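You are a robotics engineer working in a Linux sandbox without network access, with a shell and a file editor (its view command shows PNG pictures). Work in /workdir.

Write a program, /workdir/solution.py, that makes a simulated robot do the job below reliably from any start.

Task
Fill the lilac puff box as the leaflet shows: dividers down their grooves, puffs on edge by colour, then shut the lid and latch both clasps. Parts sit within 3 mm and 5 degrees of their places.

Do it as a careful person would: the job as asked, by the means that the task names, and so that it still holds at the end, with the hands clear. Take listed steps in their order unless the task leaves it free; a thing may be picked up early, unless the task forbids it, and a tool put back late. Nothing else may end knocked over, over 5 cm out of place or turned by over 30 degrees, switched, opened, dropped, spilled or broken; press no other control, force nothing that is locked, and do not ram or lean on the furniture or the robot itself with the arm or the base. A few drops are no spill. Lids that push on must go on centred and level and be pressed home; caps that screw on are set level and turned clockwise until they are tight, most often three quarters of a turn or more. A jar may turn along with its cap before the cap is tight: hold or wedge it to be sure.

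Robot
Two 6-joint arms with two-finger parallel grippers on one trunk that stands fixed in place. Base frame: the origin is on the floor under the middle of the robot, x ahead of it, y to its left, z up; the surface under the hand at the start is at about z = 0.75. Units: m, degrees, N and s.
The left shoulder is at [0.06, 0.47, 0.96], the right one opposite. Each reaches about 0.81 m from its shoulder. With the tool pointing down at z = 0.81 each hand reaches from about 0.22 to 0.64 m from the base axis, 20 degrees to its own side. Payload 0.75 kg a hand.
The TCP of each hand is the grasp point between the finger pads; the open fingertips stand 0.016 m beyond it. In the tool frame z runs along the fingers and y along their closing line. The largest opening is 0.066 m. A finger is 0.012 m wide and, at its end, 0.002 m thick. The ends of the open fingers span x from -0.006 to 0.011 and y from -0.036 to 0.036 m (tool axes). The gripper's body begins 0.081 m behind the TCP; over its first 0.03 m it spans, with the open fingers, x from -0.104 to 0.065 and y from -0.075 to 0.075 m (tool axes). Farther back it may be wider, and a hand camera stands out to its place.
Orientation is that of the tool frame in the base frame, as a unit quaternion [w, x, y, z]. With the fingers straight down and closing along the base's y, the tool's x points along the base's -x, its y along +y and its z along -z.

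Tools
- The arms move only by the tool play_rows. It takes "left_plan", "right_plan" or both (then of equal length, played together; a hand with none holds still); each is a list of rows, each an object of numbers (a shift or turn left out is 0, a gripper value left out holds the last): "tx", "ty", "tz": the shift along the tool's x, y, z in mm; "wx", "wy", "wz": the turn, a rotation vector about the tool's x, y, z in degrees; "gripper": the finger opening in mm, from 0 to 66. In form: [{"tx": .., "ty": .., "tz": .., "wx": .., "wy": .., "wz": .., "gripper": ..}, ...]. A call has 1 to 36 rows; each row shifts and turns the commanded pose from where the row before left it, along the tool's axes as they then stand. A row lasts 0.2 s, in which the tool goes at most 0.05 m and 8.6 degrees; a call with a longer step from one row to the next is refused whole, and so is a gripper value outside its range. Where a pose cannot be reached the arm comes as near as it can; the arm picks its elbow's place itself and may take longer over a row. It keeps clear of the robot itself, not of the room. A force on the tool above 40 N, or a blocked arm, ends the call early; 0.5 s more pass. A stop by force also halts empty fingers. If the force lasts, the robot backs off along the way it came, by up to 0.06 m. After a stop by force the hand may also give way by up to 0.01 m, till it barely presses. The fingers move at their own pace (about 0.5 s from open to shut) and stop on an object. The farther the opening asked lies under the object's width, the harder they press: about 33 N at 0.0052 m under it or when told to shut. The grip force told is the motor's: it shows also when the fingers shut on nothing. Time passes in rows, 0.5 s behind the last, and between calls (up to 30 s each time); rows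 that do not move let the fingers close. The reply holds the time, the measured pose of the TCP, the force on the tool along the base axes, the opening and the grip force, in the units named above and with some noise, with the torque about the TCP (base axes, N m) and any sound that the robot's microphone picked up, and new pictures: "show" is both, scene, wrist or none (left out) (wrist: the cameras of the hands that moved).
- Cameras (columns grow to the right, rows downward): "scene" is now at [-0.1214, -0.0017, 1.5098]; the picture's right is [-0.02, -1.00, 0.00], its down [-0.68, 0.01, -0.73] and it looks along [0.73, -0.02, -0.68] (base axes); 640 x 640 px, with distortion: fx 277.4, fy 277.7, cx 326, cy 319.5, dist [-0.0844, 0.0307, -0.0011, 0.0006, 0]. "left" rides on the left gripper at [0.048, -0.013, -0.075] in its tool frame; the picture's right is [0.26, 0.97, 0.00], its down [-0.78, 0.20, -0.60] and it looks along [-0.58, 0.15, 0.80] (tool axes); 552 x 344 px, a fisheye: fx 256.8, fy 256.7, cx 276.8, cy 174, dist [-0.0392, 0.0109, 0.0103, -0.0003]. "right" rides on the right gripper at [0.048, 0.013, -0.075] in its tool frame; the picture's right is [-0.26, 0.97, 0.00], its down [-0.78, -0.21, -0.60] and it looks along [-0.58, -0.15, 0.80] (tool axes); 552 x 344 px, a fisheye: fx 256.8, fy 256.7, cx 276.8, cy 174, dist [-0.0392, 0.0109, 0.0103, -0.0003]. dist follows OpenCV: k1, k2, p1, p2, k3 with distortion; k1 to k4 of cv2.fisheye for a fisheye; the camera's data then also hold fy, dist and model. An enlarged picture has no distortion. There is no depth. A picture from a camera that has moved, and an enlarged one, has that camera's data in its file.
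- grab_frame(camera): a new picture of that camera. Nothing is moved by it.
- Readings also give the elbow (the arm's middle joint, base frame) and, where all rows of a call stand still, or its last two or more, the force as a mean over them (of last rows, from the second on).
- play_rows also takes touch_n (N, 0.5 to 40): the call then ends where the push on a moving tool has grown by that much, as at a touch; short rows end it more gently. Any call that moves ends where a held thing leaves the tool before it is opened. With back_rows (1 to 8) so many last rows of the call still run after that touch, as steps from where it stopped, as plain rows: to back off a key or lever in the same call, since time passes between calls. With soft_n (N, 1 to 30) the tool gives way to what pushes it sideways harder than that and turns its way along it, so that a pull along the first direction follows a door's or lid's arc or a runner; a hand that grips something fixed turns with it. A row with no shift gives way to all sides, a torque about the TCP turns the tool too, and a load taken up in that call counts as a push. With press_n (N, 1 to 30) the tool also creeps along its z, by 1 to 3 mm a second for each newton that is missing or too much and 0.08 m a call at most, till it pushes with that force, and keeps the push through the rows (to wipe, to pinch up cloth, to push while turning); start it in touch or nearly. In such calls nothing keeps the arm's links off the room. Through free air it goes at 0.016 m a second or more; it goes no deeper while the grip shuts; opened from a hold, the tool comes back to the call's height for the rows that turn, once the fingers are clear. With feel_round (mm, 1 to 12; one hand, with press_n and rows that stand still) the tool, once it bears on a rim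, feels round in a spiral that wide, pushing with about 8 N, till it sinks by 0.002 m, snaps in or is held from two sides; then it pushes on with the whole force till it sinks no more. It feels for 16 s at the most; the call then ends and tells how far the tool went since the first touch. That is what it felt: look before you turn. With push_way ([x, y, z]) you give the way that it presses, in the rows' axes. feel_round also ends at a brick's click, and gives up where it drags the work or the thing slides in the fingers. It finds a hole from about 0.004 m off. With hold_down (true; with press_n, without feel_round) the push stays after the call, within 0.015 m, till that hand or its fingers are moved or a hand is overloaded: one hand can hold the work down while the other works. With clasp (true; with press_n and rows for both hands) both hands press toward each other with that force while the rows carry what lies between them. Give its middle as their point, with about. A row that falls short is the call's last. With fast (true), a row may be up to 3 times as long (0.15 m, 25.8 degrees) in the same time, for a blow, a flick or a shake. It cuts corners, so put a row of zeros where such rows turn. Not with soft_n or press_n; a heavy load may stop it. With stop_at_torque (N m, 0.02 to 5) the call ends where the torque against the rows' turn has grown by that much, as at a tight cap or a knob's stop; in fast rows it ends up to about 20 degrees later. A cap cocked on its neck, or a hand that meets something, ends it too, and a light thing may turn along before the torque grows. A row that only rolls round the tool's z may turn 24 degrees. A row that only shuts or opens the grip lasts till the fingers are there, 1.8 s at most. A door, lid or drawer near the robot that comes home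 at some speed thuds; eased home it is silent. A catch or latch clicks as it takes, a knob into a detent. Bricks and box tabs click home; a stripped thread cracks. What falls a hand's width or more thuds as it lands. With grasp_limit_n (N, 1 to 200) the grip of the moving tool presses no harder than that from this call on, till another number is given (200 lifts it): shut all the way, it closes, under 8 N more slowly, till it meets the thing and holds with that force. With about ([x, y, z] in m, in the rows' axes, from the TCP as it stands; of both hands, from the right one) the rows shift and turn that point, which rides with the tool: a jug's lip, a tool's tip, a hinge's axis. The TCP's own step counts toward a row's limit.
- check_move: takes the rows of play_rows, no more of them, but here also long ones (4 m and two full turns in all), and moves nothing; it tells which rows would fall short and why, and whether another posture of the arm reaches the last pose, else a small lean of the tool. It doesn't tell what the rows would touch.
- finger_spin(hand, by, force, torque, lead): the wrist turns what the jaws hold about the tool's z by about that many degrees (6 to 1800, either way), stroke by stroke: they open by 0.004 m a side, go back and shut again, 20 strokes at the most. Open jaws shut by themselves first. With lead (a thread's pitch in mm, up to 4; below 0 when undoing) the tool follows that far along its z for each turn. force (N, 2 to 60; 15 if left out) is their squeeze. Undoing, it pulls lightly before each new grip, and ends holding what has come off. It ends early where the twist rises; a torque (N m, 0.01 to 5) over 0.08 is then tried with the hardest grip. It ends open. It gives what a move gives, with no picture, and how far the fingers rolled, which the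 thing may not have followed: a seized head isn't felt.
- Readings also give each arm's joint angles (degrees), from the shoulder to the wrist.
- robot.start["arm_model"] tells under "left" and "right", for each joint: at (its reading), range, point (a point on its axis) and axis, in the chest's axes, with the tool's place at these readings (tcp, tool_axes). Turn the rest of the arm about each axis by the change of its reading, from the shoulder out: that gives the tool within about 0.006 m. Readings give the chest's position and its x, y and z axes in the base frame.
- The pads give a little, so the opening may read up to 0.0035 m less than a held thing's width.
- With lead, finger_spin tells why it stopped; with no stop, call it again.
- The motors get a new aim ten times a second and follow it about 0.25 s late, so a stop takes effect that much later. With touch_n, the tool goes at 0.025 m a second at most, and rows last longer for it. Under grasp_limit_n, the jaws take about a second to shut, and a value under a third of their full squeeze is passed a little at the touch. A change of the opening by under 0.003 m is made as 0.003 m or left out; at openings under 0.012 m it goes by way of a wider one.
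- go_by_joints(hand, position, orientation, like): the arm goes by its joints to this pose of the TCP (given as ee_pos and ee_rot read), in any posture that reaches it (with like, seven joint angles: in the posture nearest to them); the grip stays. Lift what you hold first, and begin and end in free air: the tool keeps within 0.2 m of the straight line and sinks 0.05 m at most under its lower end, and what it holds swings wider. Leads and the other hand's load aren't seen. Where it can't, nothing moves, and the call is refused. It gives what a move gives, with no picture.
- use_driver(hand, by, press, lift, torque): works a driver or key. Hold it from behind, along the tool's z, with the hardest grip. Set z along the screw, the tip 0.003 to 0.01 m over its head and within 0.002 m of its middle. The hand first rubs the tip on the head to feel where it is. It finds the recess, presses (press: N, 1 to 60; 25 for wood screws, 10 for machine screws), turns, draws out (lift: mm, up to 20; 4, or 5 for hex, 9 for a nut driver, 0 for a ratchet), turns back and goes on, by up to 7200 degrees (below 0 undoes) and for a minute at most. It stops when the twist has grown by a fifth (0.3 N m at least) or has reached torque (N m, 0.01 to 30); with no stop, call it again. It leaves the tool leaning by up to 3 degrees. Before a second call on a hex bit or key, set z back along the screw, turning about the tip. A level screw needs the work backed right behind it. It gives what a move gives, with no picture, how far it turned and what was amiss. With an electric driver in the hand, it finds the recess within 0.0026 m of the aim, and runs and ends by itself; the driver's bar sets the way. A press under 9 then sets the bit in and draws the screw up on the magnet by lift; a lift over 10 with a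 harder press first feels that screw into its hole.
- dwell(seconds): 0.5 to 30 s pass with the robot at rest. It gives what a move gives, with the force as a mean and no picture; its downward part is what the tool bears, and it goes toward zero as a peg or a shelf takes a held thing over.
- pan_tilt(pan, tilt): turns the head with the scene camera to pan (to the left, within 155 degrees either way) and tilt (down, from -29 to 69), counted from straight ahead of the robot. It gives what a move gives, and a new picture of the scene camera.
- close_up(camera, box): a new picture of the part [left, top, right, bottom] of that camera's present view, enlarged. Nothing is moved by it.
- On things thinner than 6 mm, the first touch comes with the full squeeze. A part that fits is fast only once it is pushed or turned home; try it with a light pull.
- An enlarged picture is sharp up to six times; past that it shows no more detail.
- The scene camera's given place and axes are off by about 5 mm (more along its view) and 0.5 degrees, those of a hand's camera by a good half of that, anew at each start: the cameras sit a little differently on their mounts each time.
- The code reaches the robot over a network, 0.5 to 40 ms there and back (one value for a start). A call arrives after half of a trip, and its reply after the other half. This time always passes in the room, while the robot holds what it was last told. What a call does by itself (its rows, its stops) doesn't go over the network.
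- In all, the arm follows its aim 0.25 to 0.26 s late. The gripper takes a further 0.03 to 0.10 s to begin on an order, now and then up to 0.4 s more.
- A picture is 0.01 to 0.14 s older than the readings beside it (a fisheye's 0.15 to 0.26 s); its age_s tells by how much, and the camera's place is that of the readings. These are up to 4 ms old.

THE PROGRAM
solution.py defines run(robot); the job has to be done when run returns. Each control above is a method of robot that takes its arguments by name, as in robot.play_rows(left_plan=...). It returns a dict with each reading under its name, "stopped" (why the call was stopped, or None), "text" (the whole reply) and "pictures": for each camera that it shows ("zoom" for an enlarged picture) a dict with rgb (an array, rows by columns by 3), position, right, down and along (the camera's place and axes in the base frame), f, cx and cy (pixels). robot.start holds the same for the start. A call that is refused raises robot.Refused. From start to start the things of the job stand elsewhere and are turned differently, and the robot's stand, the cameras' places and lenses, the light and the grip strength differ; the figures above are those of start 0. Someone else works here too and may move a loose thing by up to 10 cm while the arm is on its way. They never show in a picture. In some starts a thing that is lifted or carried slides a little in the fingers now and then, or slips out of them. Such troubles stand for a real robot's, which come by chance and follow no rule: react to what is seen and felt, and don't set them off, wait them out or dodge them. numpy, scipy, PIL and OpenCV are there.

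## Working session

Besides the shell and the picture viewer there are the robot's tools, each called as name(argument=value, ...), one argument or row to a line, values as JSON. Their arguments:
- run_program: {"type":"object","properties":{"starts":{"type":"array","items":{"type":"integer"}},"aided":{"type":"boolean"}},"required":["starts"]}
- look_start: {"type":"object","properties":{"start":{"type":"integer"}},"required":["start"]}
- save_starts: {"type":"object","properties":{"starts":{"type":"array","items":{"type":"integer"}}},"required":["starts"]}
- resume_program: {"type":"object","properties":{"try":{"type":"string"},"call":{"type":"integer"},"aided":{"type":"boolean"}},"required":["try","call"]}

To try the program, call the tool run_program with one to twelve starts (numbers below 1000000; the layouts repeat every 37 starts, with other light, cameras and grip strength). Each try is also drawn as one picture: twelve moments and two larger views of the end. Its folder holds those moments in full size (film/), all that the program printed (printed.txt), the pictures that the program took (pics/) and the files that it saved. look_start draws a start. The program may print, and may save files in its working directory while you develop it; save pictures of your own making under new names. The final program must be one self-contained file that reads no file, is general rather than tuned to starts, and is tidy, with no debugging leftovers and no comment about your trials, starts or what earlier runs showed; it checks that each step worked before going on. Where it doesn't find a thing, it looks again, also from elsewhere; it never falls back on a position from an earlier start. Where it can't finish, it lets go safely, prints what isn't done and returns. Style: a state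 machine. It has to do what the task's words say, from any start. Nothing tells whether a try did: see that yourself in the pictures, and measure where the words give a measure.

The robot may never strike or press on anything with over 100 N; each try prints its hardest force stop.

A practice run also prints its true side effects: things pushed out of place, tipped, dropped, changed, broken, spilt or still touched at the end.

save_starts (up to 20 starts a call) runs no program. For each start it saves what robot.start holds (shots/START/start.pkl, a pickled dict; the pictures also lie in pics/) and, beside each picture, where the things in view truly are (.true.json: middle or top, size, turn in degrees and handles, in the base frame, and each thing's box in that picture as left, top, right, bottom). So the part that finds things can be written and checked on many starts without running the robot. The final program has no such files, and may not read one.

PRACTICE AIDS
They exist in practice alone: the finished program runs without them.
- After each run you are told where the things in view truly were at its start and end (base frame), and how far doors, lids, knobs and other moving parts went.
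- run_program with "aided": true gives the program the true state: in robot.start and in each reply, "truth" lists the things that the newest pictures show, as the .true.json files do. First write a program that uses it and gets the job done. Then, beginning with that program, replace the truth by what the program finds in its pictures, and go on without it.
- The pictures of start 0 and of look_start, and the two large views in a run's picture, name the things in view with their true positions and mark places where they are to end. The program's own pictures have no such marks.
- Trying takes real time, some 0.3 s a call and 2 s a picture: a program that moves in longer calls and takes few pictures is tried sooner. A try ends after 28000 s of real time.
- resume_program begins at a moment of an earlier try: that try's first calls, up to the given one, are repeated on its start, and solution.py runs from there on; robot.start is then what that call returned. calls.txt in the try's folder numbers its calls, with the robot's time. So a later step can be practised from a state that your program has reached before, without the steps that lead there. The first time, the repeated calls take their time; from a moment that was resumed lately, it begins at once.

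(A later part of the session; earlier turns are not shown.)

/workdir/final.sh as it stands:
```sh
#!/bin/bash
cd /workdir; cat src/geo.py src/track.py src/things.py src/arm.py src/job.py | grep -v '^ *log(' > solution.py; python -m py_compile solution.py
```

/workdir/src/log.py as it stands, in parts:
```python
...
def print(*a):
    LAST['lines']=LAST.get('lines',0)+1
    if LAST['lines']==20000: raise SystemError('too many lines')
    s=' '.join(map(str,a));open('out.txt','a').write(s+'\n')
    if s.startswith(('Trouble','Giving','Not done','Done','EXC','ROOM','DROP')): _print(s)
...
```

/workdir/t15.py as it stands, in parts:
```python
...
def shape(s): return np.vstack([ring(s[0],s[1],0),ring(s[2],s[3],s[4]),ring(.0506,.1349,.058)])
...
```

```bash
cd /workdir && head -12 runs/080_start609/out.txt | cut -c1-130; ./final.sh; python chk.py; wc -l solution.py; awk 'length>125' solution.py | head; grep -nE "log\(|truth|open\(|pickle|imwrite|#" solution.py | cut -c1-110; sed -n 1,20p solution.py; cp solution.py old/final_081.py; rm -rf old/src_081; cp -r src old/src_081; cat score071.py | head -24 | cut -c1-220
```

```text
STATE pass_puff call 748 t 1052 goal 10
  0    held NO 0.40 s 0.58 n 32 by [0. 0. 0.] [0. 0. 0.] at [  23.4 -194.2  126.6] [ -0.3  35.9 170.6]
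  0    spot blue puff s 0.79 n 57 [-0.  -9.3 -3.7] [-84.5   2.    2.4]
  1    spot blue puff s 0.81 n 55 [ 4.1 -0.7  4.9] [-0.6 -0.   0.3]
  2    spot blue puff s 0.92 n 60 [-0.1 -0.2 -1.5] [-1.2  0.  -1.2]
  3    held ok s 0.79 n 60 by [ 0.2 -0.4 -1.3] [-0.8 -0.   1.4] at [-123.7 -152.9  247.3] [-64.9  38.7 -15.2]
STATE check_puffs call 761 t 1073 goal 10
  4 l box ok W3 s 0.70 n 93 b 0.64 moved [ 0.3 -7.6  0.2] tip [ -2.5 -36.4 126.4] [-1.2 -3.2 -0.1]
  4    held ok s 0.78 n 59 by [ 0.7  0.5 -0.8] [ 0.6 -0.  -0.1] at [ -1.2 -36.7 110. ] [-1.4 -3.1  1.2]
  4    spot green puff s 0.95 n 73 [ 1.   0.1 -0.2] [-0.1  0.  -0.4]
SEEN left 8 [-0.2  0.   0. ] [ 0.1  0.  -0.5]
  4    spot green puff s 0.83 n 64 [ 0.8  0.1 -0. ] [-0.2 -0.  -0.5]
once: []
names once: []
attrs never read: set()
gap {'at'}
['        return np.log(self.smooth / self.white + 0.025).astype(np.float32)', '        shade = np.log(self.grey + 0.025).astype(np.float32)']
2544 solution.py
18:# ---------------------------------------------------------------- rigid motions
88:# ---------------------------------------------------------------- arm kinematics
170:# ---------------------------------------------------------------- pictures
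252:        return np.log(self.smooth / self.white + 0.025).astype(np.float32)
269:        shade = np.log(self.grey + 0.025).astype(np.float32)
298:# ---------------------------------------------------------------- fitting line models to pictures
493:# ---------------------------------------------------------------- the things, in their own frames
1086:# ---------------------------------------------------------------- one arm
1488:# ---------------------------------------------------------------- the job
1607:    # ------------------------------------------------------------ getting about and looking
1668:    # ------------------------------------------------------------ states: beginning, choosing and ending
1770:    # ------------------------------------------------------------ states: dividers
1909:    # ------------------------------------------------------------ states: puffs
2109:    # ------------------------------------------------------------ states: from hand to hand
2210:    # ------------------------------------------------------------ states: parts that have strayed
2439:    # ------------------------------------------------------------ states: lid and clasps
"""Fills the lilac puff box as its leaflet shows, shuts its lid and latches its clasps.

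The head camera finds the box, the dividers' rack and the puffs' tray. From there on, line models that are fitted
to the hands' pictures tell where the things, the held part and the hand itself are. Job is the state machine.
Lengths are in metres; a thing's frame has x away from the robot, y to its left and z up.
"""
from collections import Counter
from contextlib import suppress
from functools import cached_property
from itertools import product

import cv2
import numpy as np
from scipy.optimize import linear_sum_assignment
from scipy.spatial.transform import Rotation as Rot


# ---------------------------------------------------------------- rigid motions

def rot(axis, degrees):
import numpy as np
# start: box x y yaw | 5 dividers | 10 puffs (brown, purple, pink, yellow, green; x y yaw), mm and degrees, as printed
D={
600:("378 75 -75","357 160 369 118 380 76 392 34 403 -8","351 172 15 346 189 15 364 130 15 359 149 15 371 105 15 377 88 15 383 63 16 389 46 16 395 19 16 401 3 17"),
601:("442 -3 -67","411 79 428 39 444 -2 462 -42 479 -82","403 91 23 397 107 -157 415 67 23 421 51 24 440 10 23 433 27 24 450 -13 24 457 -30 23 467 -54 23 474 -71 23"),
602:("471 -16 -106","497 67 485 25 473 -16 461 -58 449 -101","499 82 -16 503 98 -16 488 40 -16 492 57 -16 481 14 -16 477 -3 -16 469 -29 -15 466 -47 -16 457 -73 -16 450 -89 -16"),
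603:("355 82 -64","318 162 338 122 357 84 376 44 396 5","311 174 26 305 190 26 332 134 25 324 150 26 353 95 26 343 111 26 364 72 26 370 55 26 382 32 26 389 16 27"),
604:("404 97 -95","413 185 410 141 407 97 403 54 399 10","414 197 -5 416 215 -5 412 155 -5 413 173 -6 409 128 -5 408 111 -5 404 67 -5 406 84 -5 400 22 -6 401 38 -6"),
605:("326 93 -81","314 180 321 137 328 93 335 50 341 7","308 194 9 305 211 9 317 149 9 314 168 9 325 106 10 321 124 9 329 81 10 333 63 9 336 37 9 340 20 10"),
606:("489 81 -83","481 167 486 124 492 81 497 37 502 -6","479 180 7 477 198 6 485 138 7 482 155 8 489 112 7 489 95 7 496 51 7 493 68 7 498 23 7 501 6 6"),
607:("364 68 -105","390 153 378 110 366 68 356 26 344 -17","393 165 -16 397 183 -15 382 124 -15 386 141 -15 374 98 -15 370 81 -16 358 39 -16 363 54 -16 351 12 -15 346 -3 -15"),
608:("403 49 -104","427 134 416 92 406 49 395 6 385 -36","430 147 -14 435 164 -14 420 104 -14 423 122 -14 414 79 -14 410 61 -14 397 19 -14 402 36 -14 392 -6 -14 386 -24 -14"),
609:("449 63 -95","458 150 455 107 451 63 447 20 444 -24","455 164 -5 457 181 -5 453 119 -5 454 136 -6 453 94 -5 451 75 -5 449 33 -5 449 49 -5 446 7 -5 445 -12 -3"),
610:("306 54 -59","263 130 285 92 308 56 330 17 353 -19","255 140 31 246 156 31 270 119 32 278 105 32 302 66 31 293 82 32 315 44 32 323 28 32 337 6 31 346 -8 32"),
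611:("364 99 -99","380 185 374 142 366 98 360 55 353 12","382 197 -10 385 215 -9 376 154 -10 378 172 -10 372 128 -9 369 111 -9 362 67 -9 365 85 -9 357 40 -9 354 25 -9"),
}
G=np.array([88,44,0,-44,-88.])
def score(s,b,d,p):
    b=np.array(b.split(),float);d=np.array(d.split(),float).reshape(5,2);p=np.array(p.split(),float).reshape(10,3)
    out=[]
    for how in('box','dividers'):
        a=np.radians(b[2]+90)
        if how=='box': c=b[:2]+2.1*np.array([np.cos(a),np.sin(a)])
        else:
```

run_program(
  starts=[700,701,702,703,704,705,706,707,708,709,710,711],
)

```text
start 700: the program ran to its end; ended at 1112 s after 764 calls; force stops 0; side effects: none; picture: runs/081_start700/film.png
truly, at the start (base frame, m): lilac puff box middle [0.419, 0.151, 0.779], turned -93.0 degrees; divider middle [0.485, 0.513, 0.785], turned -97.0 degrees; divider middle [0.481, 0.475, 0.785], turned -97.0 degrees; divider middle [0.477, 0.438, 0.785], turned -97.0 degrees; divider middle [0.472, 0.4, 0.785], turned -97.0 degrees; divider middle [0.468, 0.362, 0.785], turned -97.0 degrees; brown cushion puff middle [0.416, -0.082, 0.785], turned 17.0 degrees; brown cushion puff middle [0.538, -0.208, 0.785], turned 17.0 degrees; purple cushion puff middle [0.369, -0.204, 0.785], turned 17.0 degrees; purple cushion puff middle [0.507, -0.108, 0.785], turned 17.0 degrees; pink cushion puff middle [0.461, -0.231, 0.785], turned 17.0 degrees; pink cushion puff middle [0.339, -0.105, 0.785], turned 17.0 degrees; yellow cushion puff middle [0.431, -0.131, 0.785], turned 17.0 degrees; yellow cushion puff middle [0.523, -0.158, 0.785], turned 17.0 degrees; green cushion puff middle [0.354, -0.155, 0.785], turned 17.0 degrees; green cushion puff middle [0.446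, -0.181, 0.785], turned 17.0 degrees
truly, at the end (base frame, m): lilac puff box middle [0.416, 0.136, 0.779], turned -98.0 degrees; divider middle [0.431, 0.222, 0.781], turned -98.0 degrees; divider middle [0.425, 0.179, 0.781], turned -98.0 degrees; divider middle [0.419, 0.135, 0.781], turned -98.0 degrees; divider middle [0.413, 0.092, 0.781], turned -98.0 degrees; divider middle [0.406, 0.049, 0.781], turned -98.0 degrees; brown cushion puff middle [0.432, 0.235, 0.781], turned -8.0 degrees; brown cushion puff middle [0.435, 0.253, 0.781], turned -8.0 degrees; purple cushion puff middle [0.428, 0.191, 0.781], turned -8.0 degrees; purple cushion puff middle [0.431, 0.209, 0.781], turned -8.0 degrees; pink cushion puff middle [0.424, 0.165, 0.781], turned -8.0 degrees; pink cushion puff middle [0.421, 0.148, 0.781], turned -8.0 degrees; yellow cushion puff middle [0.414, 0.105, 0.781], turned -8.0 degrees; yellow cushion puff middle [0.416, 0.123, 0.781], turned -8.0 degrees; green cushion puff middle [0.409, 0.06, 0.781], turned -9.0 degrees; green cushion puff middle [0.411, 0.078, 0.781], turned -9.0 degrees
Done: the box is filled, shut and latched.

start 701: the program ran to its end; ended at 1738 s after 1192 calls; force stops 0; side effects: none; picture: runs/081_start701/film.png
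truly, at the start (base frame, m): lilac puff box middle [0.411, -0.036, 0.779], turned -89.0 degrees; divider middle [0.441, 0.333, 0.785], turned -127.0 degrees; divider middle [0.418, 0.303, 0.785], turned -127.0 degrees; divider middle [0.395, 0.272, 0.785], turned -127.0 degrees; divider middle [0.373, 0.242, 0.785], turned -127.0 degrees; divider middle [0.35, 0.212, 0.785], turned -127.0 degrees; brown cushion puff middle [0.344, -0.244, 0.785], turned 3.0 degrees; brown cushion puff middle [0.431, -0.396, 0.785], turned 3.0 degrees; purple cushion puff middle [0.268, -0.351, 0.785], turned 3.0 degrees; purple cushion puff middle [0.426, -0.292, 0.785], turned 3.0 degrees; pink cushion puff middle [0.351, -0.4, 0.785], turned 3.0 degrees; pink cushion puff middle [0.264, -0.247, 0.785], turned 3.0 degrees; yellow cushion puff middle [0.346, -0.296, 0.785], turned 3.0 degrees; yellow cushion puff middle [0.428, -0.344, 0.785], turned 3.0 degrees; green cushion puff middle [0.266, -0.299, 0.785], turned 3.0 degrees; green cushion puff middle [0.348, -0.348, 0.785], turned 3.0 degrees
truly, at the end (base frame, m): lilac puff box middle [0.405, -0.053, 0.779], turned -92.0 degrees; divider middle [0.41, 0.034, 0.781], turned -92.0 degrees; divider middle [0.409, -0.01, 0.781], turned -92.0 degrees; divider middle [0.408, -0.053, 0.781], turned -92.0 degrees; divider middle [0.406, -0.097, 0.781], turned -92.0 degrees; divider middle [0.405, -0.141, 0.781], turned -92.0 degrees; brown cushion puff middle [0.411, 0.047, 0.781], turned -2.0 degrees; brown cushion puff middle [0.411, 0.064, 0.781], turned -2.0 degrees; purple cushion puff middle [0.409, 0.022, 0.781], turned -2.0 degrees; purple cushion puff middle [0.408, 0.004, 0.781], turned -2.0 degrees; pink cushion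 puff middle [0.407, -0.04, 0.781], turned -2.0 degrees; pink cushion puff middle [0.408, -0.022, 0.781], turned -2.0 degrees; yellow cushion puff middle [0.406, -0.066, 0.781], turned -2.0 degrees; yellow cushion puff middle [0.406, -0.084, 0.781], turned -2.0 degrees; green cushion puff middle [0.403, -0.128, 0.781], turned 179.0 degrees; green cushion puff middle [0.405, -0.109, 0.781], turned 178.0 degrees
Trouble: the brown puff has left the fingers
Done: the box is filled, shut and latched.

start 702: the program ran to its end; ended at 1068 s after 729 calls; force stops 0; side effects: none; picture: runs/081_start702/film.png
truly, at the start (base frame, m): lilac puff box middle [0.394, 0.107, 0.779], turned -87.0 degrees; divider middle [0.296, 0.532, 0.785], turned -57.0 degrees; divider middle [0.317, 0.5, 0.785], turned -57.0 degrees; divider middle [0.337, 0.468, 0.785], turned -57.0 degrees; divider middle [0.358, 0.436, 0.785], turned -57.0 degrees; divider middle [0.379, 0.404, 0.785], turned -57.0 degrees; brown cushion puff middle [0.349, -0.083, 0.785], turned -1.0 degrees; brown cushion puff middle [0.428, -0.239, 0.785], turned -1.0 degrees; purple cushion puff middle [0.268, -0.186, 0.785], turned -1.0 degrees; purple cushion puff middle [0.429, -0.135, 0.785], turned -1.0 degrees; pink cushion puff middle [0.348, -0.239, 0.785], turned -1.0 degrees; pink cushion puff middle [0.269, -0.082, 0.785], turned -1.0 degrees; yellow cushion puff middle [0.349, -0.135, 0.785], turned -1.0 degrees; yellow cushion puff middle [0.428, -0.187, 0.785], turned -1.0 degrees; green cushion puff middle [0.269, -0.134, 0.785], turned -1.0 degrees; green cushion puff middle [0.348, -0.187, 0.785], turned -1.0 degrees
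truly, at the end (base frame, m): lilac puff box middle [0.39, 0.096, 0.779], turned -89.0 degrees; divider middle [0.391, 0.183, 0.781], turned -89.0 degrees; divider middle [0.392, 0.14, 0.781], turned -89.0 degrees; divider middle [0.392, 0.096, 0.781], turned -89.0 degrees; divider middle [0.393, 0.052, 0.781], turned -89.0 degrees; divider middle [0.394, 0.009, 0.781], turned -89.0 degrees; brown cushion puff middle [0.391, 0.197, 0.781], turned 1.0 degrees; brown cushion puff middle [0.39, 0.214, 0.781], turned 1.0 degrees; purple cushion puff middle [0.391, 0.154, 0.781], turned 1.0 degrees; purple cushion puff middle [0.391, 0.171, 0.781], turned 1.0 degrees; pink cushion puff middle [0.392, 0.128, 0.781], turned 1.0 degrees; pink cushion puff middle [0.393, 0.109, 0.781], turned 0.0 degrees; yellow cushion puff middle [0.393, 0.065, 0.781], turned 1.0 degrees; yellow cushion puff middle [0.393, 0.083, 0.781], turned 1.0 degrees; green cushion puff middle [0.392, 0.039, 0.781], turned 1.0 degrees; green cushion puff middle [0.393, 0.022, 0.781], turned 1.0 degrees
Trouble: the blue puff has left the fingers
Done: the box is filled, shut and latched.

start 703: the program ran to its end; ended at 1004 s after 696 calls; force stops 0; side effects: none; picture: runs/081_start703/film.png
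truly, at the start (base frame, m): lilac puff box middle [0.388, 0.049, 0.779], turned -95.0 degrees; divider middle [0.305, 0.407, 0.785], turned -95.0 degrees; divider middle [0.302, 0.369, 0.785], turned -95.0 degrees; divider middle [0.298, 0.331, 0.785], turned -95.0 degrees; divider middle [0.295, 0.293, 0.785], turned -95.0 degrees; divider middle [0.292, 0.255, 0.785], turned -95.0 degrees; brown cushion puff middle [0.381, -0.189, 0.785], turned 18.0 degrees; brown cushion puff middle [0.504, -0.313, 0.785], turned 18.0 degrees; purple cushion puff middle [0.336, -0.312, 0.785], turned 18.0 degrees; purple cushion puff middle [0.473, -0.214, 0.785], turned 18.0 degrees; pink cushion puff middle [0.428, -0.337, 0.785], turned 18.0 degrees; pink cushion puff middle [0.304, -0.213, 0.785], turned 18.0 degrees; yellow cushion puff middle [0.396, -0.238, 0.785], turned 18.0 degrees; yellow cushion puff middle [0.488, -0.264, 0.785], turned 18.0 degrees; green cushion puff middle [0.32, -0.263, 0.785], turned 18.0 degrees; green cushion puff middle [0.412, -0.288, 0.785], turned 18.0 degrees
truly, at the end (base frame, m): lilac puff box middle [0.385, 0.037, 0.779], turned -99.0 degrees; divider middle [0.401, 0.122, 0.781], turned -99.0 degrees; divider middle [0.395, 0.08, 0.781], turned -99.0 degrees; divider middle [0.387, 0.036, 0.781], turned -99.0 degrees; divider middle [0.381, -0.007, 0.781], turned -99.0 degrees; divider middle [0.374, -0.05, 0.781], turned -99.0 degrees; brown cushion puff middle [0.403, 0.136, 0.781], turned -9.0 degrees; brown cushion puff middle [0.406, 0.153, 0.781], turned -10.0 degrees; purple cushion puff middle [0.396, 0.094, 0.781], turned -9.0 degrees; purple cushion puff middle [0.399, 0.11, 0.781], turned -9.0 degrees; pink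 cushion puff middle [0.391, 0.066, 0.781], turned -9.0 degrees; pink cushion puff middle [0.389, 0.05, 0.781], turned -9.0 degrees; yellow cushion puff middle [0.386, 0.023, 0.781], turned -9.0 degrees; yellow cushion puff middle [0.382, 0.006, 0.781], turned -9.0 degrees; green cushion puff middle [0.377, -0.02, 0.781], turned -9.0 degrees; green cushion puff middle [0.375, -0.037, 0.781], turned -9.0 degrees
Trouble: the pink puff has left the fingers
Done: the box is filled, shut and latched.

start 704: the program ran to its end; ended at 1144 s after 788 calls; force stops 0; side effects: none; picture: runs/081_start704/film.png
truly, at the start (base frame, m): lilac puff box middle [0.455, 0.049, 0.779], turned -87.0 degrees; divider middle [0.386, 0.462, 0.785], turned -63.0 degrees; divider middle [0.403, 0.428, 0.785], turned -63.0 degrees; divider middle [0.42, 0.394, 0.785], turned -63.0 degrees; divider middle [0.437, 0.361, 0.785], turned -63.0 degrees; divider middle [0.455, 0.327, 0.785], turned -63.0 degrees; brown cushion puff middle [0.408, -0.179, 0.785], turned 5.0 degrees; brown cushion puff middle [0.501, -0.327, 0.785], turned 5.0 degrees; purple cushion puff middle [0.337, -0.289, 0.785], turned 5.0 degrees; purple cushion puff middle [0.492, -0.224, 0.785], turned 5.0 degrees; pink cushion puff middle [0.421, -0.334, 0.785], turned 5.0 degrees; pink cushion puff middle [0.328, -0.186, 0.785], turned 5.0 degrees; yellow cushion puff middle [0.412, -0.231, 0.785], turned 5.0 degrees; yellow cushion puff middle [0.496, -0.276, 0.785], turned 5.0 degrees; green cushion puff middle [0.333, -0.237, 0.785], turned 5.0 degrees; green cushion puff middle [0.417, -0.282, 0.785], turned 5.0 degrees
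truly, at the end (base frame, m): lilac puff box middle [0.448, 0.037, 0.779], turned -92.0 degrees; divider middle [0.455, 0.124, 0.781], turned -92.0 degrees; divider middle [0.452, 0.08, 0.781], turned -92.0 degrees; divider middle [0.452, 0.036, 0.781], turned -92.0 degrees; divider middle [0.449, -0.007, 0.781], turned -92.0 degrees; divider middle [0.448, -0.05, 0.781], turned -92.0 degrees; brown cushion puff middle [0.455, 0.137, 0.781], turned -3.0 degrees; brown cushion puff middle [0.455, 0.155, 0.781], turned -3.0 degrees; purple cushion puff middle [0.454, 0.093, 0.781], turned -2.0 degrees; purple cushion puff middle [0.454, 0.111, 0.781], turned -2.0 degrees; pink cushion puff middle [0.452, 0.067, 0.781], turned -2.0 degrees; pink cushion puff middle [0.452, 0.05, 0.781], turned -2.0 degrees; yellow cushion puff middle [0.45, 0.006, 0.781], turned -2.0 degrees; yellow cushion puff middle [0.45, 0.024, 0.781], turned -2.0 degrees; green cushion puff middle [0.449, -0.021, 0.781], turned -2.0 degrees; green cushion puff middle [0.447, -0.039, 0.781], turned -2.0 degrees
Done: the box is filled, shut and latched.

start 705: the program ran to its end; ended at 1250 s after 907 calls; force stops 0; side effects: none; picture: runs/081_start705/film.png
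truly, at the start (base frame, m): lilac puff box middle [0.406, 0.064, 0.779], turned -95.0 degrees; divider middle [0.465, 0.418, 0.785], turned -80.0 degrees; divider middle [0.472, 0.381, 0.785], turned -80.0 degrees; divider middle [0.478, 0.343, 0.785], turned -80.0 degrees; divider middle [0.485, 0.306, 0.785], turned -80.0 degrees; divider middle [0.491, 0.268, 0.785], turned -80.0 degrees; brown cushion puff middle [0.353, -0.143, 0.785], turned -8.0 degrees; brown cushion puff middle [0.41, -0.309, 0.785], turned -8.0 degrees; purple cushion puff middle [0.259, -0.235, 0.785], turned -8.0 degrees; purple cushion puff middle [0.425, -0.206, 0.785], turned -8.0 degrees; pink cushion puff middle [0.331, -0.298, 0.785], turned -8.0 degrees; pink cushion puff middle [0.274, -0.132, 0.785], turned -8.0 degrees; yellow cushion puff middle [0.346, -0.195, 0.785], turned -8.0 degrees; yellow cushion puff middle [0.418, -0.257, 0.785], turned -8.0 degrees; green cushion puff middle [0.267, -0.183, 0.785], turned -8.0 degrees; green cushion puff middle [0.339, -0.246, 0.785], turned -8.0 degrees
truly, at the end (base frame, m): lilac puff box middle [0.399, 0.055, 0.779], turned -100.0 degrees; divider middle [0.415, 0.14, 0.781], turned -100.0 degrees; divider middle [0.409, 0.097, 0.781], turned -100.0 degrees; divider middle [0.4, 0.054, 0.781], turned -100.0 degrees; divider middle [0.394, 0.011, 0.781], turned -100.0 degrees; divider middle [0.386, -0.031, 0.781], turned -100.0 degrees; brown cushion puff middle [0.417, 0.154, 0.781], turned -10.0 degrees; brown cushion puff middle [0.421, 0.17, 0.781], turned -10.0 degrees; purple cushion puff middle [0.41, 0.111, 0.781], turned -10.0 degrees; purple cushion puff middle [0.413, 0.127, 0.781], turned -10.0 degrees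; pink cushion puff middle [0.405, 0.084, 0.781], turned -10.0 degrees; pink cushion puff middle [0.403, 0.066, 0.781], turned -10.0 degrees; yellow cushion puff middle [0.399, 0.042, 0.781], turned -10.0 degrees; yellow cushion puff middle [0.395, 0.023, 0.781], turned -11.0 degrees; green cushion puff middle [0.392, -0.002, 0.781], turned -10.0 degrees; green cushion puff middle [0.389, -0.019, 0.781], turned -10.0 degrees
Done: the box is filled, shut and latched.

start 706: the program ran to its end; ended at 1253 s after 873 calls; force stops 0; side effects: none; picture: runs/081_start706/film.png
truly, at the start (base frame, m): lilac puff box middle [0.416, 0.036, 0.779], turned -102.0 degrees; divider middle [0.476, 0.408, 0.785], turned -83.0 degrees; divider middle [0.48, 0.37, 0.785], turned -83.0 degrees; divider middle [0.485, 0.332, 0.785], turned -83.0 degrees; divider middle [0.49, 0.295, 0.785], turned -83.0 degrees; divider middle [0.495, 0.257, 0.785], turned -83.0 degrees; brown cushion puff middle [0.417, -0.184, 0.785], turned -15.0 degrees; brown cushion puff middle [0.455, -0.356, 0.785], turned -15.0 degrees; purple cushion puff middle [0.314, -0.265, 0.785], turned -15.0 degrees; purple cushion puff middle [0.481, -0.255, 0.785], turned -15.0 degrees; pink cushion puff middle [0.378, -0.335, 0.785], turned -15.0 degrees; pink cushion puff middle [0.34, -0.164, 0.785], turned -15.0 degrees; yellow cushion puff middle [0.404, -0.235, 0.785], turned -15.0 degrees; yellow cushion puff middle [0.468, -0.305, 0.785], turned -15.0 degrees; green cushion puff middle [0.327, -0.214, 0.785], turned -15.0 degrees; green cushion puff middle [0.391, -0.285, 0.785], turned -15.0 degrees
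truly, at the end (base frame, m): lilac puff box middle [0.411, 0.031, 0.779], turned -106.0 degrees; divider middle [0.438, 0.114, 0.781], turned -106.0 degrees; divider middle [0.426, 0.073, 0.781], turned -106.0 degrees; divider middle [0.413, 0.03, 0.781], turned -106.0 degrees; divider middle [0.402, -0.012, 0.781], turned -106.0 degrees; divider middle [0.389, -0.053, 0.781], turned -106.0 degrees; brown cushion puff middle [0.442, 0.128, 0.781], turned -16.0 degrees; brown cushion puff middle [0.447, 0.143, 0.781], turned -16.0 degrees; purple cushion puff middle [0.43, 0.085, 0.781], turned -16.0 degrees; purple cushion puff middle [0.434, 0.103, 0.781], turned -17.0 degrees; pink cushion puff middle [0.422, 0.059, 0.781], turned -16.0 degrees; pink cushion puff middle [0.418, 0.042, 0.781], turned -16.0 degrees; yellow cushion puff middle [0.405, 0.0, 0.781], turned -16.0 degrees; yellow cushion puff middle [0.409, 0.018, 0.781], turned -18.0 degrees; green cushion puff middle [0.399, -0.025, 0.781], turned -15.0 degrees; green cushion puff middle [0.392, -0.041, 0.781], turned -16.0 degrees
Done: the box is filled, shut and latched.

start 707: the program ran to its end; ended at 981 s after 677 calls; force stops 0; side effects: none; picture: runs/081_start707/film.png
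truly, at the start (base frame, m): lilac puff box middle [0.348, 0.102, 0.779], turned -99.0 degrees; divider middle [0.296, 0.505, 0.785], turned -59.0 degrees; divider middle [0.315, 0.473, 0.785], turned -59.0 degrees; divider middle [0.335, 0.44, 0.785], turned -59.0 degrees; divider middle [0.355, 0.408, 0.785], turned -59.0 degrees; divider middle [0.374, 0.375, 0.785], turned -59.0 degrees; brown cushion puff middle [0.346, -0.131, 0.785], turned 21.0 degrees; brown cushion puff middle [0.477, -0.247, 0.785], turned 21.0 degrees; purple cushion puff middle [0.309, -0.257, 0.785], turned 21.0 degrees; purple cushion puff middle [0.439, -0.151, 0.785], turned 21.0 degrees; pink cushion puff middle [0.403, -0.277, 0.785], turned 21.0 degrees; pink cushion puff middle [0.271, -0.16, 0.785], turned 21.0 degrees; yellow cushion puff middle [0.365, -0.18, 0.785], turned 21.0 degrees; yellow cushion puff middle [0.458, -0.199, 0.785], turned 21.0 degrees; green cushion puff middle [0.29, -0.209, 0.785], turned 21.0 degrees; green cushion puff middle [0.384, -0.228, 0.785], turned 21.0 degrees
truly, at the end (base frame, m): lilac puff box middle [0.343, 0.091, 0.779], turned -103.0 degrees; divider middle [0.365, 0.175, 0.781], turned -103.0 degrees; divider middle [0.355, 0.132, 0.781], turned -103.0 degrees; divider middle [0.346, 0.09, 0.781], turned -103.0 degrees; divider middle [0.336, 0.047, 0.781], turned -103.0 degrees; divider middle [0.326, 0.005, 0.781], turned -103.0 degrees; brown cushion puff middle [0.367, 0.189, 0.781], turned -13.0 degrees; brown cushion puff middle [0.371, 0.206, 0.781], turned -13.0 degrees; purple cushion puff middle [0.358, 0.146, 0.781], turned -13.0 degrees; purple cushion puff middle [0.362, 0.164, 0.781], turned -12.0 degrees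; pink cushion puff middle [0.352, 0.121, 0.781], turned -13.0 degrees; pink cushion puff middle [0.348, 0.104, 0.781], turned -14.0 degrees; yellow cushion puff middle [0.338, 0.06, 0.781], turned -13.0 degrees; yellow cushion puff middle [0.342, 0.077, 0.781], turned -13.0 degrees; green cushion puff middle [0.332, 0.035, 0.781], turned -13.0 degrees; green cushion puff middle [0.328, 0.018, 0.781], turned -13.0 degrees
Done: the box is filled, shut and latched.

start 708: the program ran to its end; ended at 1165 s after 819 calls; force stops 0; side effects: none; picture: runs/081_start708/film.png
truly, at the start (base frame, m): lilac puff box middle [0.463, 0.121, 0.779], turned -76.0 degrees; divider middle [0.437, 0.494, 0.785], turned -71.0 degrees; divider middle [0.45, 0.459, 0.785], turned -71.0 degrees; divider middle [0.462, 0.423, 0.785], turned -71.0 degrees; divider middle [0.475, 0.387, 0.785], turned -71.0 degrees; divider middle [0.488, 0.351, 0.785], turned -71.0 degrees; brown cushion puff middle [0.385, -0.106, 0.785], turned 13.0 degrees; brown cushion puff middle [0.498, -0.239, 0.785], turned 13.0 degrees; purple cushion puff middle [0.331, -0.225, 0.785], turned 13.0 degrees; purple cushion puff middle [0.475, -0.138, 0.785], turned 13.0 degrees; pink cushion puff middle [0.42, -0.258, 0.785], turned 13.0 degrees; pink cushion puff middle [0.307, -0.124, 0.785], turned 13.0 degrees; yellow cushion puff middle [0.397, -0.156, 0.785], turned 13.0 degrees; yellow cushion puff middle [0.487, -0.189, 0.785], turned 13.0 degrees; green cushion puff middle [0.319, -0.175, 0.785], turned 13.0 degrees; green cushion puff middle [0.409, -0.207, 0.785], turned 13.0 degrees
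truly, at the end (base frame, m): lilac puff box middle [0.468, 0.11, 0.779], turned -79.0 degrees; divider middle [0.454, 0.196, 0.781], turned -79.0 degrees; divider middle [0.463, 0.153, 0.781], turned -79.0 degrees; divider middle [0.471, 0.11, 0.781], turned -79.0 degrees; divider middle [0.479, 0.067, 0.781], turned -79.0 degrees; divider middle [0.487, 0.025, 0.781], turned -79.0 degrees; brown cushion puff middle [0.451, 0.209, 0.781], turned 11.0 degrees; brown cushion puff middle [0.448, 0.226, 0.781], turned 10.0 degrees; purple cushion puff middle [0.459, 0.167, 0.781], turned 11.0 degrees; purple cushion puff middle [0.456, 0.184, 0.781], turned 11.0 degrees; pink cushion puff middle [0.465, 0.142, 0.781], turned 11.0 degrees; pink cushion puff middle [0.469, 0.123, 0.781], turned 11.0 degrees; yellow cushion puff middle [0.476, 0.081, 0.781], turned 10.0 degrees; yellow cushion puff middle [0.473, 0.097, 0.781], turned 11.0 degrees; green cushion puff middle [0.486, 0.036, 0.781], turned 9.0 degrees; green cushion puff middle [0.481, 0.054, 0.781], turned 10.0 degrees
Done: the box is filled, shut and latched.

start 709: the program ran to its end; ended at 910 s after 639 calls; force stops 0; side effects: none; picture: runs/081_start709/film.png
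truly, at the start (base frame, m): lilac puff box middle [0.36, -0.038, 0.779], turned -91.0 degrees; divider middle [0.401, 0.358, 0.785], turned -101.0 degrees; divider middle [0.394, 0.321, 0.785], turned -101.0 degrees; divider middle [0.386, 0.283, 0.785], turned -101.0 degrees; divider middle [0.379, 0.246, 0.785], turned -101.0 degrees; divider middle [0.372, 0.209, 0.785], turned -101.0 degrees; brown cushion puff middle [0.393, -0.252, 0.785], turned -1.0 degrees; brown cushion puff middle [0.47, -0.409, 0.785], turned -1.0 degrees; purple cushion puff middle [0.311, -0.354, 0.785], turned -1.0 degrees; purple cushion puff middle [0.472, -0.305, 0.785], turned -1.0 degrees; pink cushion puff middle [0.39, -0.408, 0.785], turned -1.0 degrees; pink cushion puff middle [0.313, -0.25, 0.785], turned -1.0 degrees; yellow cushion puff middle [0.392, -0.304, 0.785], turned -1.0 degrees; yellow cushion puff middle [0.471, -0.357, 0.785], turned -1.0 degrees; green cushion puff middle [0.312, -0.302, 0.785], turned -1.0 degrees; green cushion puff middle [0.391, -0.356, 0.785], turned -1.0 degrees
truly, at the end (base frame, m): lilac puff box middle [0.353, -0.047, 0.779], turned -95.0 degrees; divider middle [0.362, 0.04, 0.781], turned -95.0 degrees; divider middle [0.359, -0.004, 0.781], turned -95.0 degrees; divider middle [0.355, -0.047, 0.781], turned -95.0 degrees; divider middle [0.351, -0.091, 0.781], turned -95.0 degrees; divider middle [0.348, -0.135, 0.781], turned -95.0 degrees; brown cushion puff middle [0.363, 0.052, 0.781], turned -5.0 degrees; brown cushion puff middle [0.365, 0.07, 0.781], turned -5.0 degrees; purple cushion puff middle [0.362, 0.028, 0.781], turned -4.0 degrees; purple cushion puff middle [0.36, 0.01, 0.781], turned -4.0 degrees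; pink cushion puff middle [0.356, -0.035, 0.781], turned -4.0 degrees; pink cushion puff middle [0.358, -0.016, 0.781], turned -5.0 degrees; yellow cushion puff middle [0.354, -0.061, 0.781], turned -5.0 degrees; yellow cushion puff middle [0.353, -0.077, 0.781], turned -5.0 degrees; green cushion puff middle [0.351, -0.102, 0.781], turned -4.0 degrees; green cushion puff middle [0.349, -0.121, 0.781], turned -5.0 degrees
Done: the box is filled, shut and latched.

start 710: the program ran to its end; ended at 1073 s after 751 calls; force stops 0; side effects: none; picture: runs/081_start710/film.png
truly, at the start (base frame, m): lilac puff box middle [0.402, -0.051, 0.779], turned -104.0 degrees; divider middle [0.481, 0.359, 0.785], turned -96.0 degrees; divider middle [0.478, 0.321, 0.785], turned -96.0 degrees; divider middle [0.474, 0.283, 0.785], turned -96.0 degrees; divider middle [0.47, 0.245, 0.785], turned -96.0 degrees; divider middle [0.466, 0.207, 0.785], turned -96.0 degrees; brown cushion puff middle [0.415, -0.255, 0.785], turned -3.0 degrees; brown cushion puff middle [0.487, -0.415, 0.785], turned -3.0 degrees; purple cushion puff middle [0.33, -0.355, 0.785], turned -3.0 degrees; purple cushion puff middle [0.492, -0.311, 0.785], turned -3.0 degrees; pink cushion puff middle [0.407, -0.411, 0.785], turned -3.0 degrees; pink cushion puff middle [0.335, -0.251, 0.785], turned -3.0 degrees; yellow cushion puff middle [0.412, -0.307, 0.785], turned -3.0 degrees; yellow cushion puff middle [0.489, -0.363, 0.785], turned -3.0 degrees; green cushion puff middle [0.332, -0.303, 0.785], turned -3.0 degrees; green cushion puff middle [0.41, -0.359, 0.785], turned -3.0 degrees
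truly, at the end (base frame, m): lilac puff box middle [0.389, -0.056, 0.779], turned -106.0 degrees; divider middle [0.415, 0.027, 0.781], turned -106.0 degrees; divider middle [0.403, -0.015, 0.781], turned -106.0 degrees; divider middle [0.391, -0.056, 0.781], turned -106.0 degrees; divider middle [0.379, -0.099, 0.781], turned -106.0 degrees; divider middle [0.367, -0.141, 0.781], turned -106.0 degrees; brown cushion puff middle [0.419, 0.041, 0.781], turned -16.0 degrees; brown cushion puff middle [0.423, 0.058, 0.781], turned -16.0 degrees; purple cushion puff middle [0.412, 0.015, 0.781], turned -16.0 degrees; purple cushion puff middle [0.406, -0.001, 0.781], turned -16.0 degrees; pink cushion puff middle [0.395, -0.045, 0.781], turned -16.0 degrees; pink cushion puff middle [0.399, -0.028, 0.781], turned -17.0 degrees; yellow cushion puff middle [0.387, -0.07, 0.781], turned -16.0 degrees; yellow cushion puff middle [0.384, -0.086, 0.781], turned -16.0 degrees; green cushion puff middle [0.376, -0.112, 0.781], turned -16.0 degrees; green cushion puff middle [0.37, -0.128, 0.781], turned -16.0 degrees
Done: the box is filled, shut and latched.

start 711: the program ran to its end; ended at 1126 s after 766 calls; force stops 0; side effects: none; picture: runs/081_start711/film.png
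truly, at the start (base frame, m): lilac puff box middle [0.377, 0.058, 0.779], turned -78.0 degrees; divider middle [0.372, 0.454, 0.785], turned -114.0 degrees; divider middle [0.357, 0.419, 0.785], turned -114.0 degrees; divider middle [0.341, 0.385, 0.785], turned -114.0 degrees; divider middle [0.326, 0.35, 0.785], turned -114.0 degrees; divider middle [0.311, 0.315, 0.785], turned -114.0 degrees; brown cushion puff middle [0.341, -0.198, 0.785], turned 3.0 degrees; brown cushion puff middle [0.429, -0.349, 0.785], turned 3.0 degrees; purple cushion puff middle [0.266, -0.305, 0.785], turned 3.0 degrees; purple cushion puff middle [0.424, -0.246, 0.785], turned 3.0 degrees; pink cushion puff middle [0.349, -0.353, 0.785], turned 3.0 degrees; pink cushion puff middle [0.261, -0.202, 0.785], turned 3.0 degrees; yellow cushion puff middle [0.344, -0.249, 0.785], turned 3.0 degrees; yellow cushion puff middle [0.426, -0.297, 0.785], turned 3.0 degrees; green cushion puff middle [0.264, -0.253, 0.785], turned 3.0 degrees; green cushion puff middle [0.346, -0.301, 0.785], turned 3.0 degrees
truly, at the end (base frame, m): lilac puff box middle [0.368, 0.08, 0.779], turned -72.0 degrees; divider middle [0.344, 0.163, 0.781], turned -72.0 degrees; divider middle [0.358, 0.122, 0.781], turned -72.0 degrees; divider middle [0.371, 0.08, 0.781], turned -72.0 degrees; divider middle [0.385, 0.039, 0.781], turned -72.0 degrees; divider middle [0.398, -0.003, 0.781], turned -72.0 degrees; brown cushion puff middle [0.339, 0.177, 0.781], turned 18.0 degrees; brown cushion puff middle [0.334, 0.192, 0.781], turned 18.0 degrees; purple cushion puff middle [0.353, 0.135, 0.781], turned 19.0 degrees; purple cushion puff middle [0.348, 0.151, 0.781], turned 18.0 degrees; pink cushion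 puff middle [0.362, 0.11, 0.781], turned 18.0 degrees; pink cushion puff middle [0.367, 0.092, 0.781], turned 18.0 degrees; yellow cushion puff middle [0.375, 0.067, 0.781], turned 18.0 degrees; yellow cushion puff middle [0.38, 0.051, 0.781], turned 18.0 degrees; green cushion puff middle [0.388, 0.026, 0.781], turned 19.0 degrees; green cushion puff middle [0.392, 0.009, 0.781], turned 18.0 degrees
Trouble: the purple puff has left the fingers
Done: the box is filled, shut and latched.
```

```bash
cd /workdir; cmp solution.py old/final_081.py && echo same; sed -n '/^G=/,$p' score071.py > /tmp/tail.py; cat /tmp/tail.py | cut -c1-260; cat > score081.py <<'E'
import numpy as np
D={
700:("416 136 -98","431 222 425 179 419 135 413 92 406 49","432 235 -8 435 253 -8 428 191 -8 431 209 -8 424 165 -8 421 148 -8 414 105 -8 416 123 -8 409 60 -9 411 78 -9"),
701:("405 -53 -92","410 34 409 -10 408 -53 406 -97 405 -141","411 47 -2 411 64 -2 409 22 -2 408 4 -2 407 -40 -2 408 -22 -2 406 -66 -2 406 -84 -2 403 -128 179 405 -109 178"),
702:("390 96 -89","391 183 392 140 392 96 393 52 394 9","391 197 1 390 214 1 391 154 1 391 171 1 392 128 1 393 109 0 393 65 1 393 83 1 392 39 1 393 22 1"),
703:("385 37 -99","401 122 395 80 387 36 381 -7 374 -50","403 136 -9 406 153 -10 396 94 -9 399 110 -9 391 66 -9 389 50 -9 386 23 -9 382 6 -9 377 -20 -9 375 -37 -9"),
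704:("448 37 -92","455 124 452 80 452 36 449 -7 448 -50","455 137 -3 455 155 -3 454 93 -2 454 111 -2 452 67 -2 452 50 -2 450 6 -2 450 24 -2 449 -21 -2 447 -39 -2"),
705:("399 55 -100","415 140 409 97 400 54 394 11 386 -31","417 154 -10 421 170 -10 410 111 -10 413 127 -10 405 84 -10 403 66 -10 399 42 -10 395 23 -11 392 -2 -10 389 -19 -10"),
706:("411 31 -106","438 114 426 73 413 30 402 -12 389 -53","442 128 -16 447 143 -16 430 85 -16 434 103 -17 422 59 -16 418 42 -16 405 0 -16 409 18 -18 399 -25 -15 392 -41 -16"),
707:("343 91 -103","365 175 355 132 346 90 336 47 326 5","367 189 -13 371 206 -13 358 146 -13 362 164 -12 352 121 -13 348 104 -14 338 60 -13 342 77 -13 332 35 -13 328 18 -13"),
708:("468 110 -79","454 196 463 153 471 110 479 67 487 25","451 209 11 448 226 10 459 167 11 456 184 11 465 142 11 469 123 11 476 81 10 473 97 11 486 36 9 481 54 10"),
709:("353 -47 -95","362 40 359 -4 355 -47 351 -91 348 -135","363 52 -5 365 70 -5 362 28 -4 360 10 -4 356 -35 -4 358 -16 -5 354 -61 -5 353 -77 -5 351 -102 -4 349 -121 -5"),
710:("389 -56 -106","415 27 403 -15 391 -56 379 -99 367 -141","419 41 -16 423 58 -16 412 15 -16 406 -1 -16 395 -45 -16 399 -28 -17 387 -70 -16 384 -86 -16 376 -112 -16 370 -128 -16"),
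711:("368 80 -72","344 163 358 122 371 80 385 39 398 -3","339 177 18 334 192 18 353 135 19 348 151 18 362 110 18 367 92 18 375 67 18 380 51 18 388 26 19 392 9 18"),
}
E
cat /tmp/tail.py >> score081.py; python score081.py; ls runs/081_start700 runs/081_start700/film; grep -c "" runs/081_start700/calls.txt; tail -3 runs/081_start700/calls.txt | cut -c1-200; grep -ci click runs/081_start7*/calls.txt | tr '\n' ' '
```

```text
same
G=np.array([88,44,0,-44,-88.])
def score(s,b,d,p):
    b=np.array(b.split(),float);d=np.array(d.split(),float).reshape(5,2);p=np.array(p.split(),float).reshape(10,3)
    out=[]
    for how in('box','dividers'):
        a=np.radians(b[2]+90)
        if how=='box': c=b[:2]+2.1*np.array([np.cos(a),np.sin(a)])
        else:
            v=G@(d-d.mean(0));a=np.arctan2(-v[0],v[1]);c=d.mean(0)
        R=np.array([[np.cos(a),-np.sin(a)],[np.sin(a),np.cos(a)]])
        e=np.linalg.norm((d-c)@R-np.c_[0*G,G],axis=1);q=(p[:,:2]-c)@R;o=[]
        for k in range(5):
            pr=sorted(q[2*k:2*k+2],key=lambda r:-r[1]);o+=[pr[0]-(0,110-44*k+8.8),pr[1]-(0,110-44*k-8.8)]
        n=np.linalg.norm(o,axis=1);out.append('%s frame: div %.1f puff %.1f (P%d %s)'%(how,e.max(),n.max(),n.argmax(),np.round(o[n.argmax()],1)))
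    print(s,' | '.join(out),'| yaw',np.abs((p[:,2]-b[2]-90+90)%180-90).max())
if __name__=='__main__':
    for s in D: score(s,*D[s])
700 box frame: div 1.2 puff 2.6 (P2 [ 2.6 -0.4]) | dividers frame: div 0.8 puff 1.7 (P2 [ 1.6 -0.2]) | yaw 1.0
701 box frame: div 1.0 puff 1.7 (P0 [-0.2 -1.7]) | dividers frame: div 0.6 puff 2.4 (P9 [-2.4  0.1]) | yaw 1.0
702 box frame: div 1.1 puff 1.2 (P4 [0.5 1.2]) | dividers frame: div 1.0 puff 1.3 (P8 [-1.3  0.2]) | yaw 1.0
703 box frame: div 1.6 puff 1.4 (P4 [-0.7 -1.2]) | dividers frame: div 1.2 puff 1.7 (P8 [-1.7  0. ]) | yaw 1.0
704 box frame: div 2.1 puff 2.2 (P3 [ 1.9 -1. ]) | dividers frame: div 1.4 puff 1.5 (P9 [-1.2 -0.9]) | yaw 1.0
705 box frame: div 1.9 puff 1.8 (P0 [-0.4 -1.7]) | dividers frame: div 1.5 puff 1.3 (P0 [ 0.4 -1.3]) | yaw 1.0
706 box frame: div 1.2 puff 2.0 (P0 [ 1.6 -1.2]) | dividers frame: div 1.1 puff 1.5 (P0 [ 0.6 -1.4]) | yaw 2.0
707 box frame: div 1.4 puff 0.8 (P1 [-0.8 -0.3]) | dividers frame: div 1.0 puff 1.5 (P9 [-1.2  0.9]) | yaw 1.0
708 box frame: div 1.5 puff 1.9 (P9 [ 1.4 -1.3]) | dividers frame: div 1.3 puff 1.6 (P4 [0.3 1.5]) | yaw 2.0
709 box frame: div 0.9 puff 2.3 (P8 [0.7 2.2]) | dividers frame: div 0.6 puff 2.5 (P8 [0.5 2.5]) | yaw 1.0
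710 box frame: div 1.0 puff 1.5 (P7 [1.4 0.6]) | dividers frame: div 0.8 puff 1.5 (P7 [1.3 0.8]) | yaw 1.0
711 box frame: div 1.8 puff 1.8 (P0 [ 0.2 -1.8]) | dividers frame: div 0.9 puff 2.3 (P9 [-2.2  0.7]) | yaw 1.0
runs/081_start700:
calls.txt
film
film.png
pics
printed.txt
solution.py

runs/081_start700/film:
00_0s.png
01_33s.png
02_79s.png
03_115s.png
04_181s.png
05_256s.png
06_396s.png
07_549s.png
08_679s.png
09_797s.png
10_983s.png
11_1112s.png
764
762 1106.7 s dwell
763 1107.7 s dwell
764 1112.0 s play_rows
runs/081_start700/calls.txt:0 runs/081_start701/calls.txt:0 runs/081_start702/calls.txt:0 runs/081_start703/calls.txt:0 runs/081_start704/calls.txt:0 runs/081_start705/calls.txt:0 runs/081_start706/calls.txt:0 runs/081_start707/calls.txt:0 runs/081_start708/calls.txt:0 runs/081_start709/calls.txt:0 runs/081_start710/calls.txt:0 runs/081_start711/calls.txt:0 
```

View /workdir/runs/081_start702/film.png

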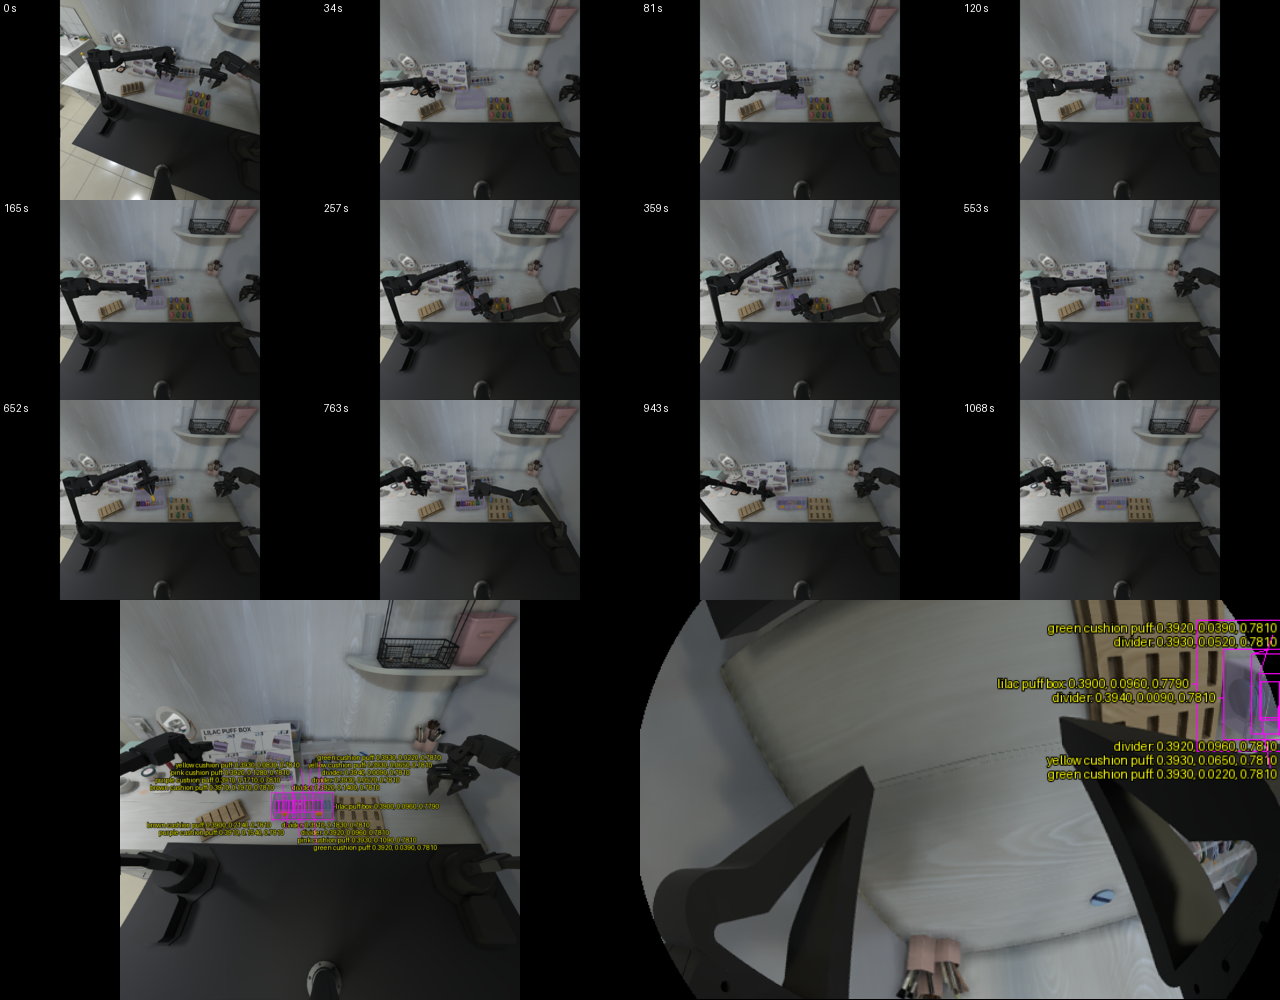

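```bash
cd /workdir && ls runs/081_start702/pics | grep -c png; ls runs/081_start702/pics | grep png | sed -n '1,6p' | tr '\n' ' '; ls runs/081_start702/pics | grep png | tail -14 | tr '\n' ' '; python - <<'E'
import cv2,glob,numpy as np
d='runs/081_start702/'
P=sorted(glob.glob(d+'pics/*.png'))
F=sorted(glob.glob(d+'film/*.png'))
a,b=cv2.imread(F[1]),cv2.imread(F[-1]);print(a.shape,F[1],F[-1])
s=a.shape[0]/640
c=lambda im:cv2.resize(np.clip(im[int(190*s):int(400*s),int(200*s):int(520*s)]*1.6,0,255).astype(np.uint8),(800,525),interpolation=cv2.INTER_CUBIC)
cv2.imwrite('v/b.png',np.vstack([c(a),c(b)]))
E
```

```text
172
000_left.png 000_right.png 000_scene.png 004_scene.png 005_zoom.png 008_zoom.png 667_zoom.png 671_zoom.png 673_zoom.png 684_zoom.png 691_zoom.png 695_zoom.png 700_zoom.png 702_zoom.png 719_zoom.png 722_zoom.png 750_zoom.png 754_zoom.png 757_zoom.png 783_zoom.png (400, 640, 3) runs/081_start702/film/01_34s.png runs/081_start702/film/11_1068s.png
```

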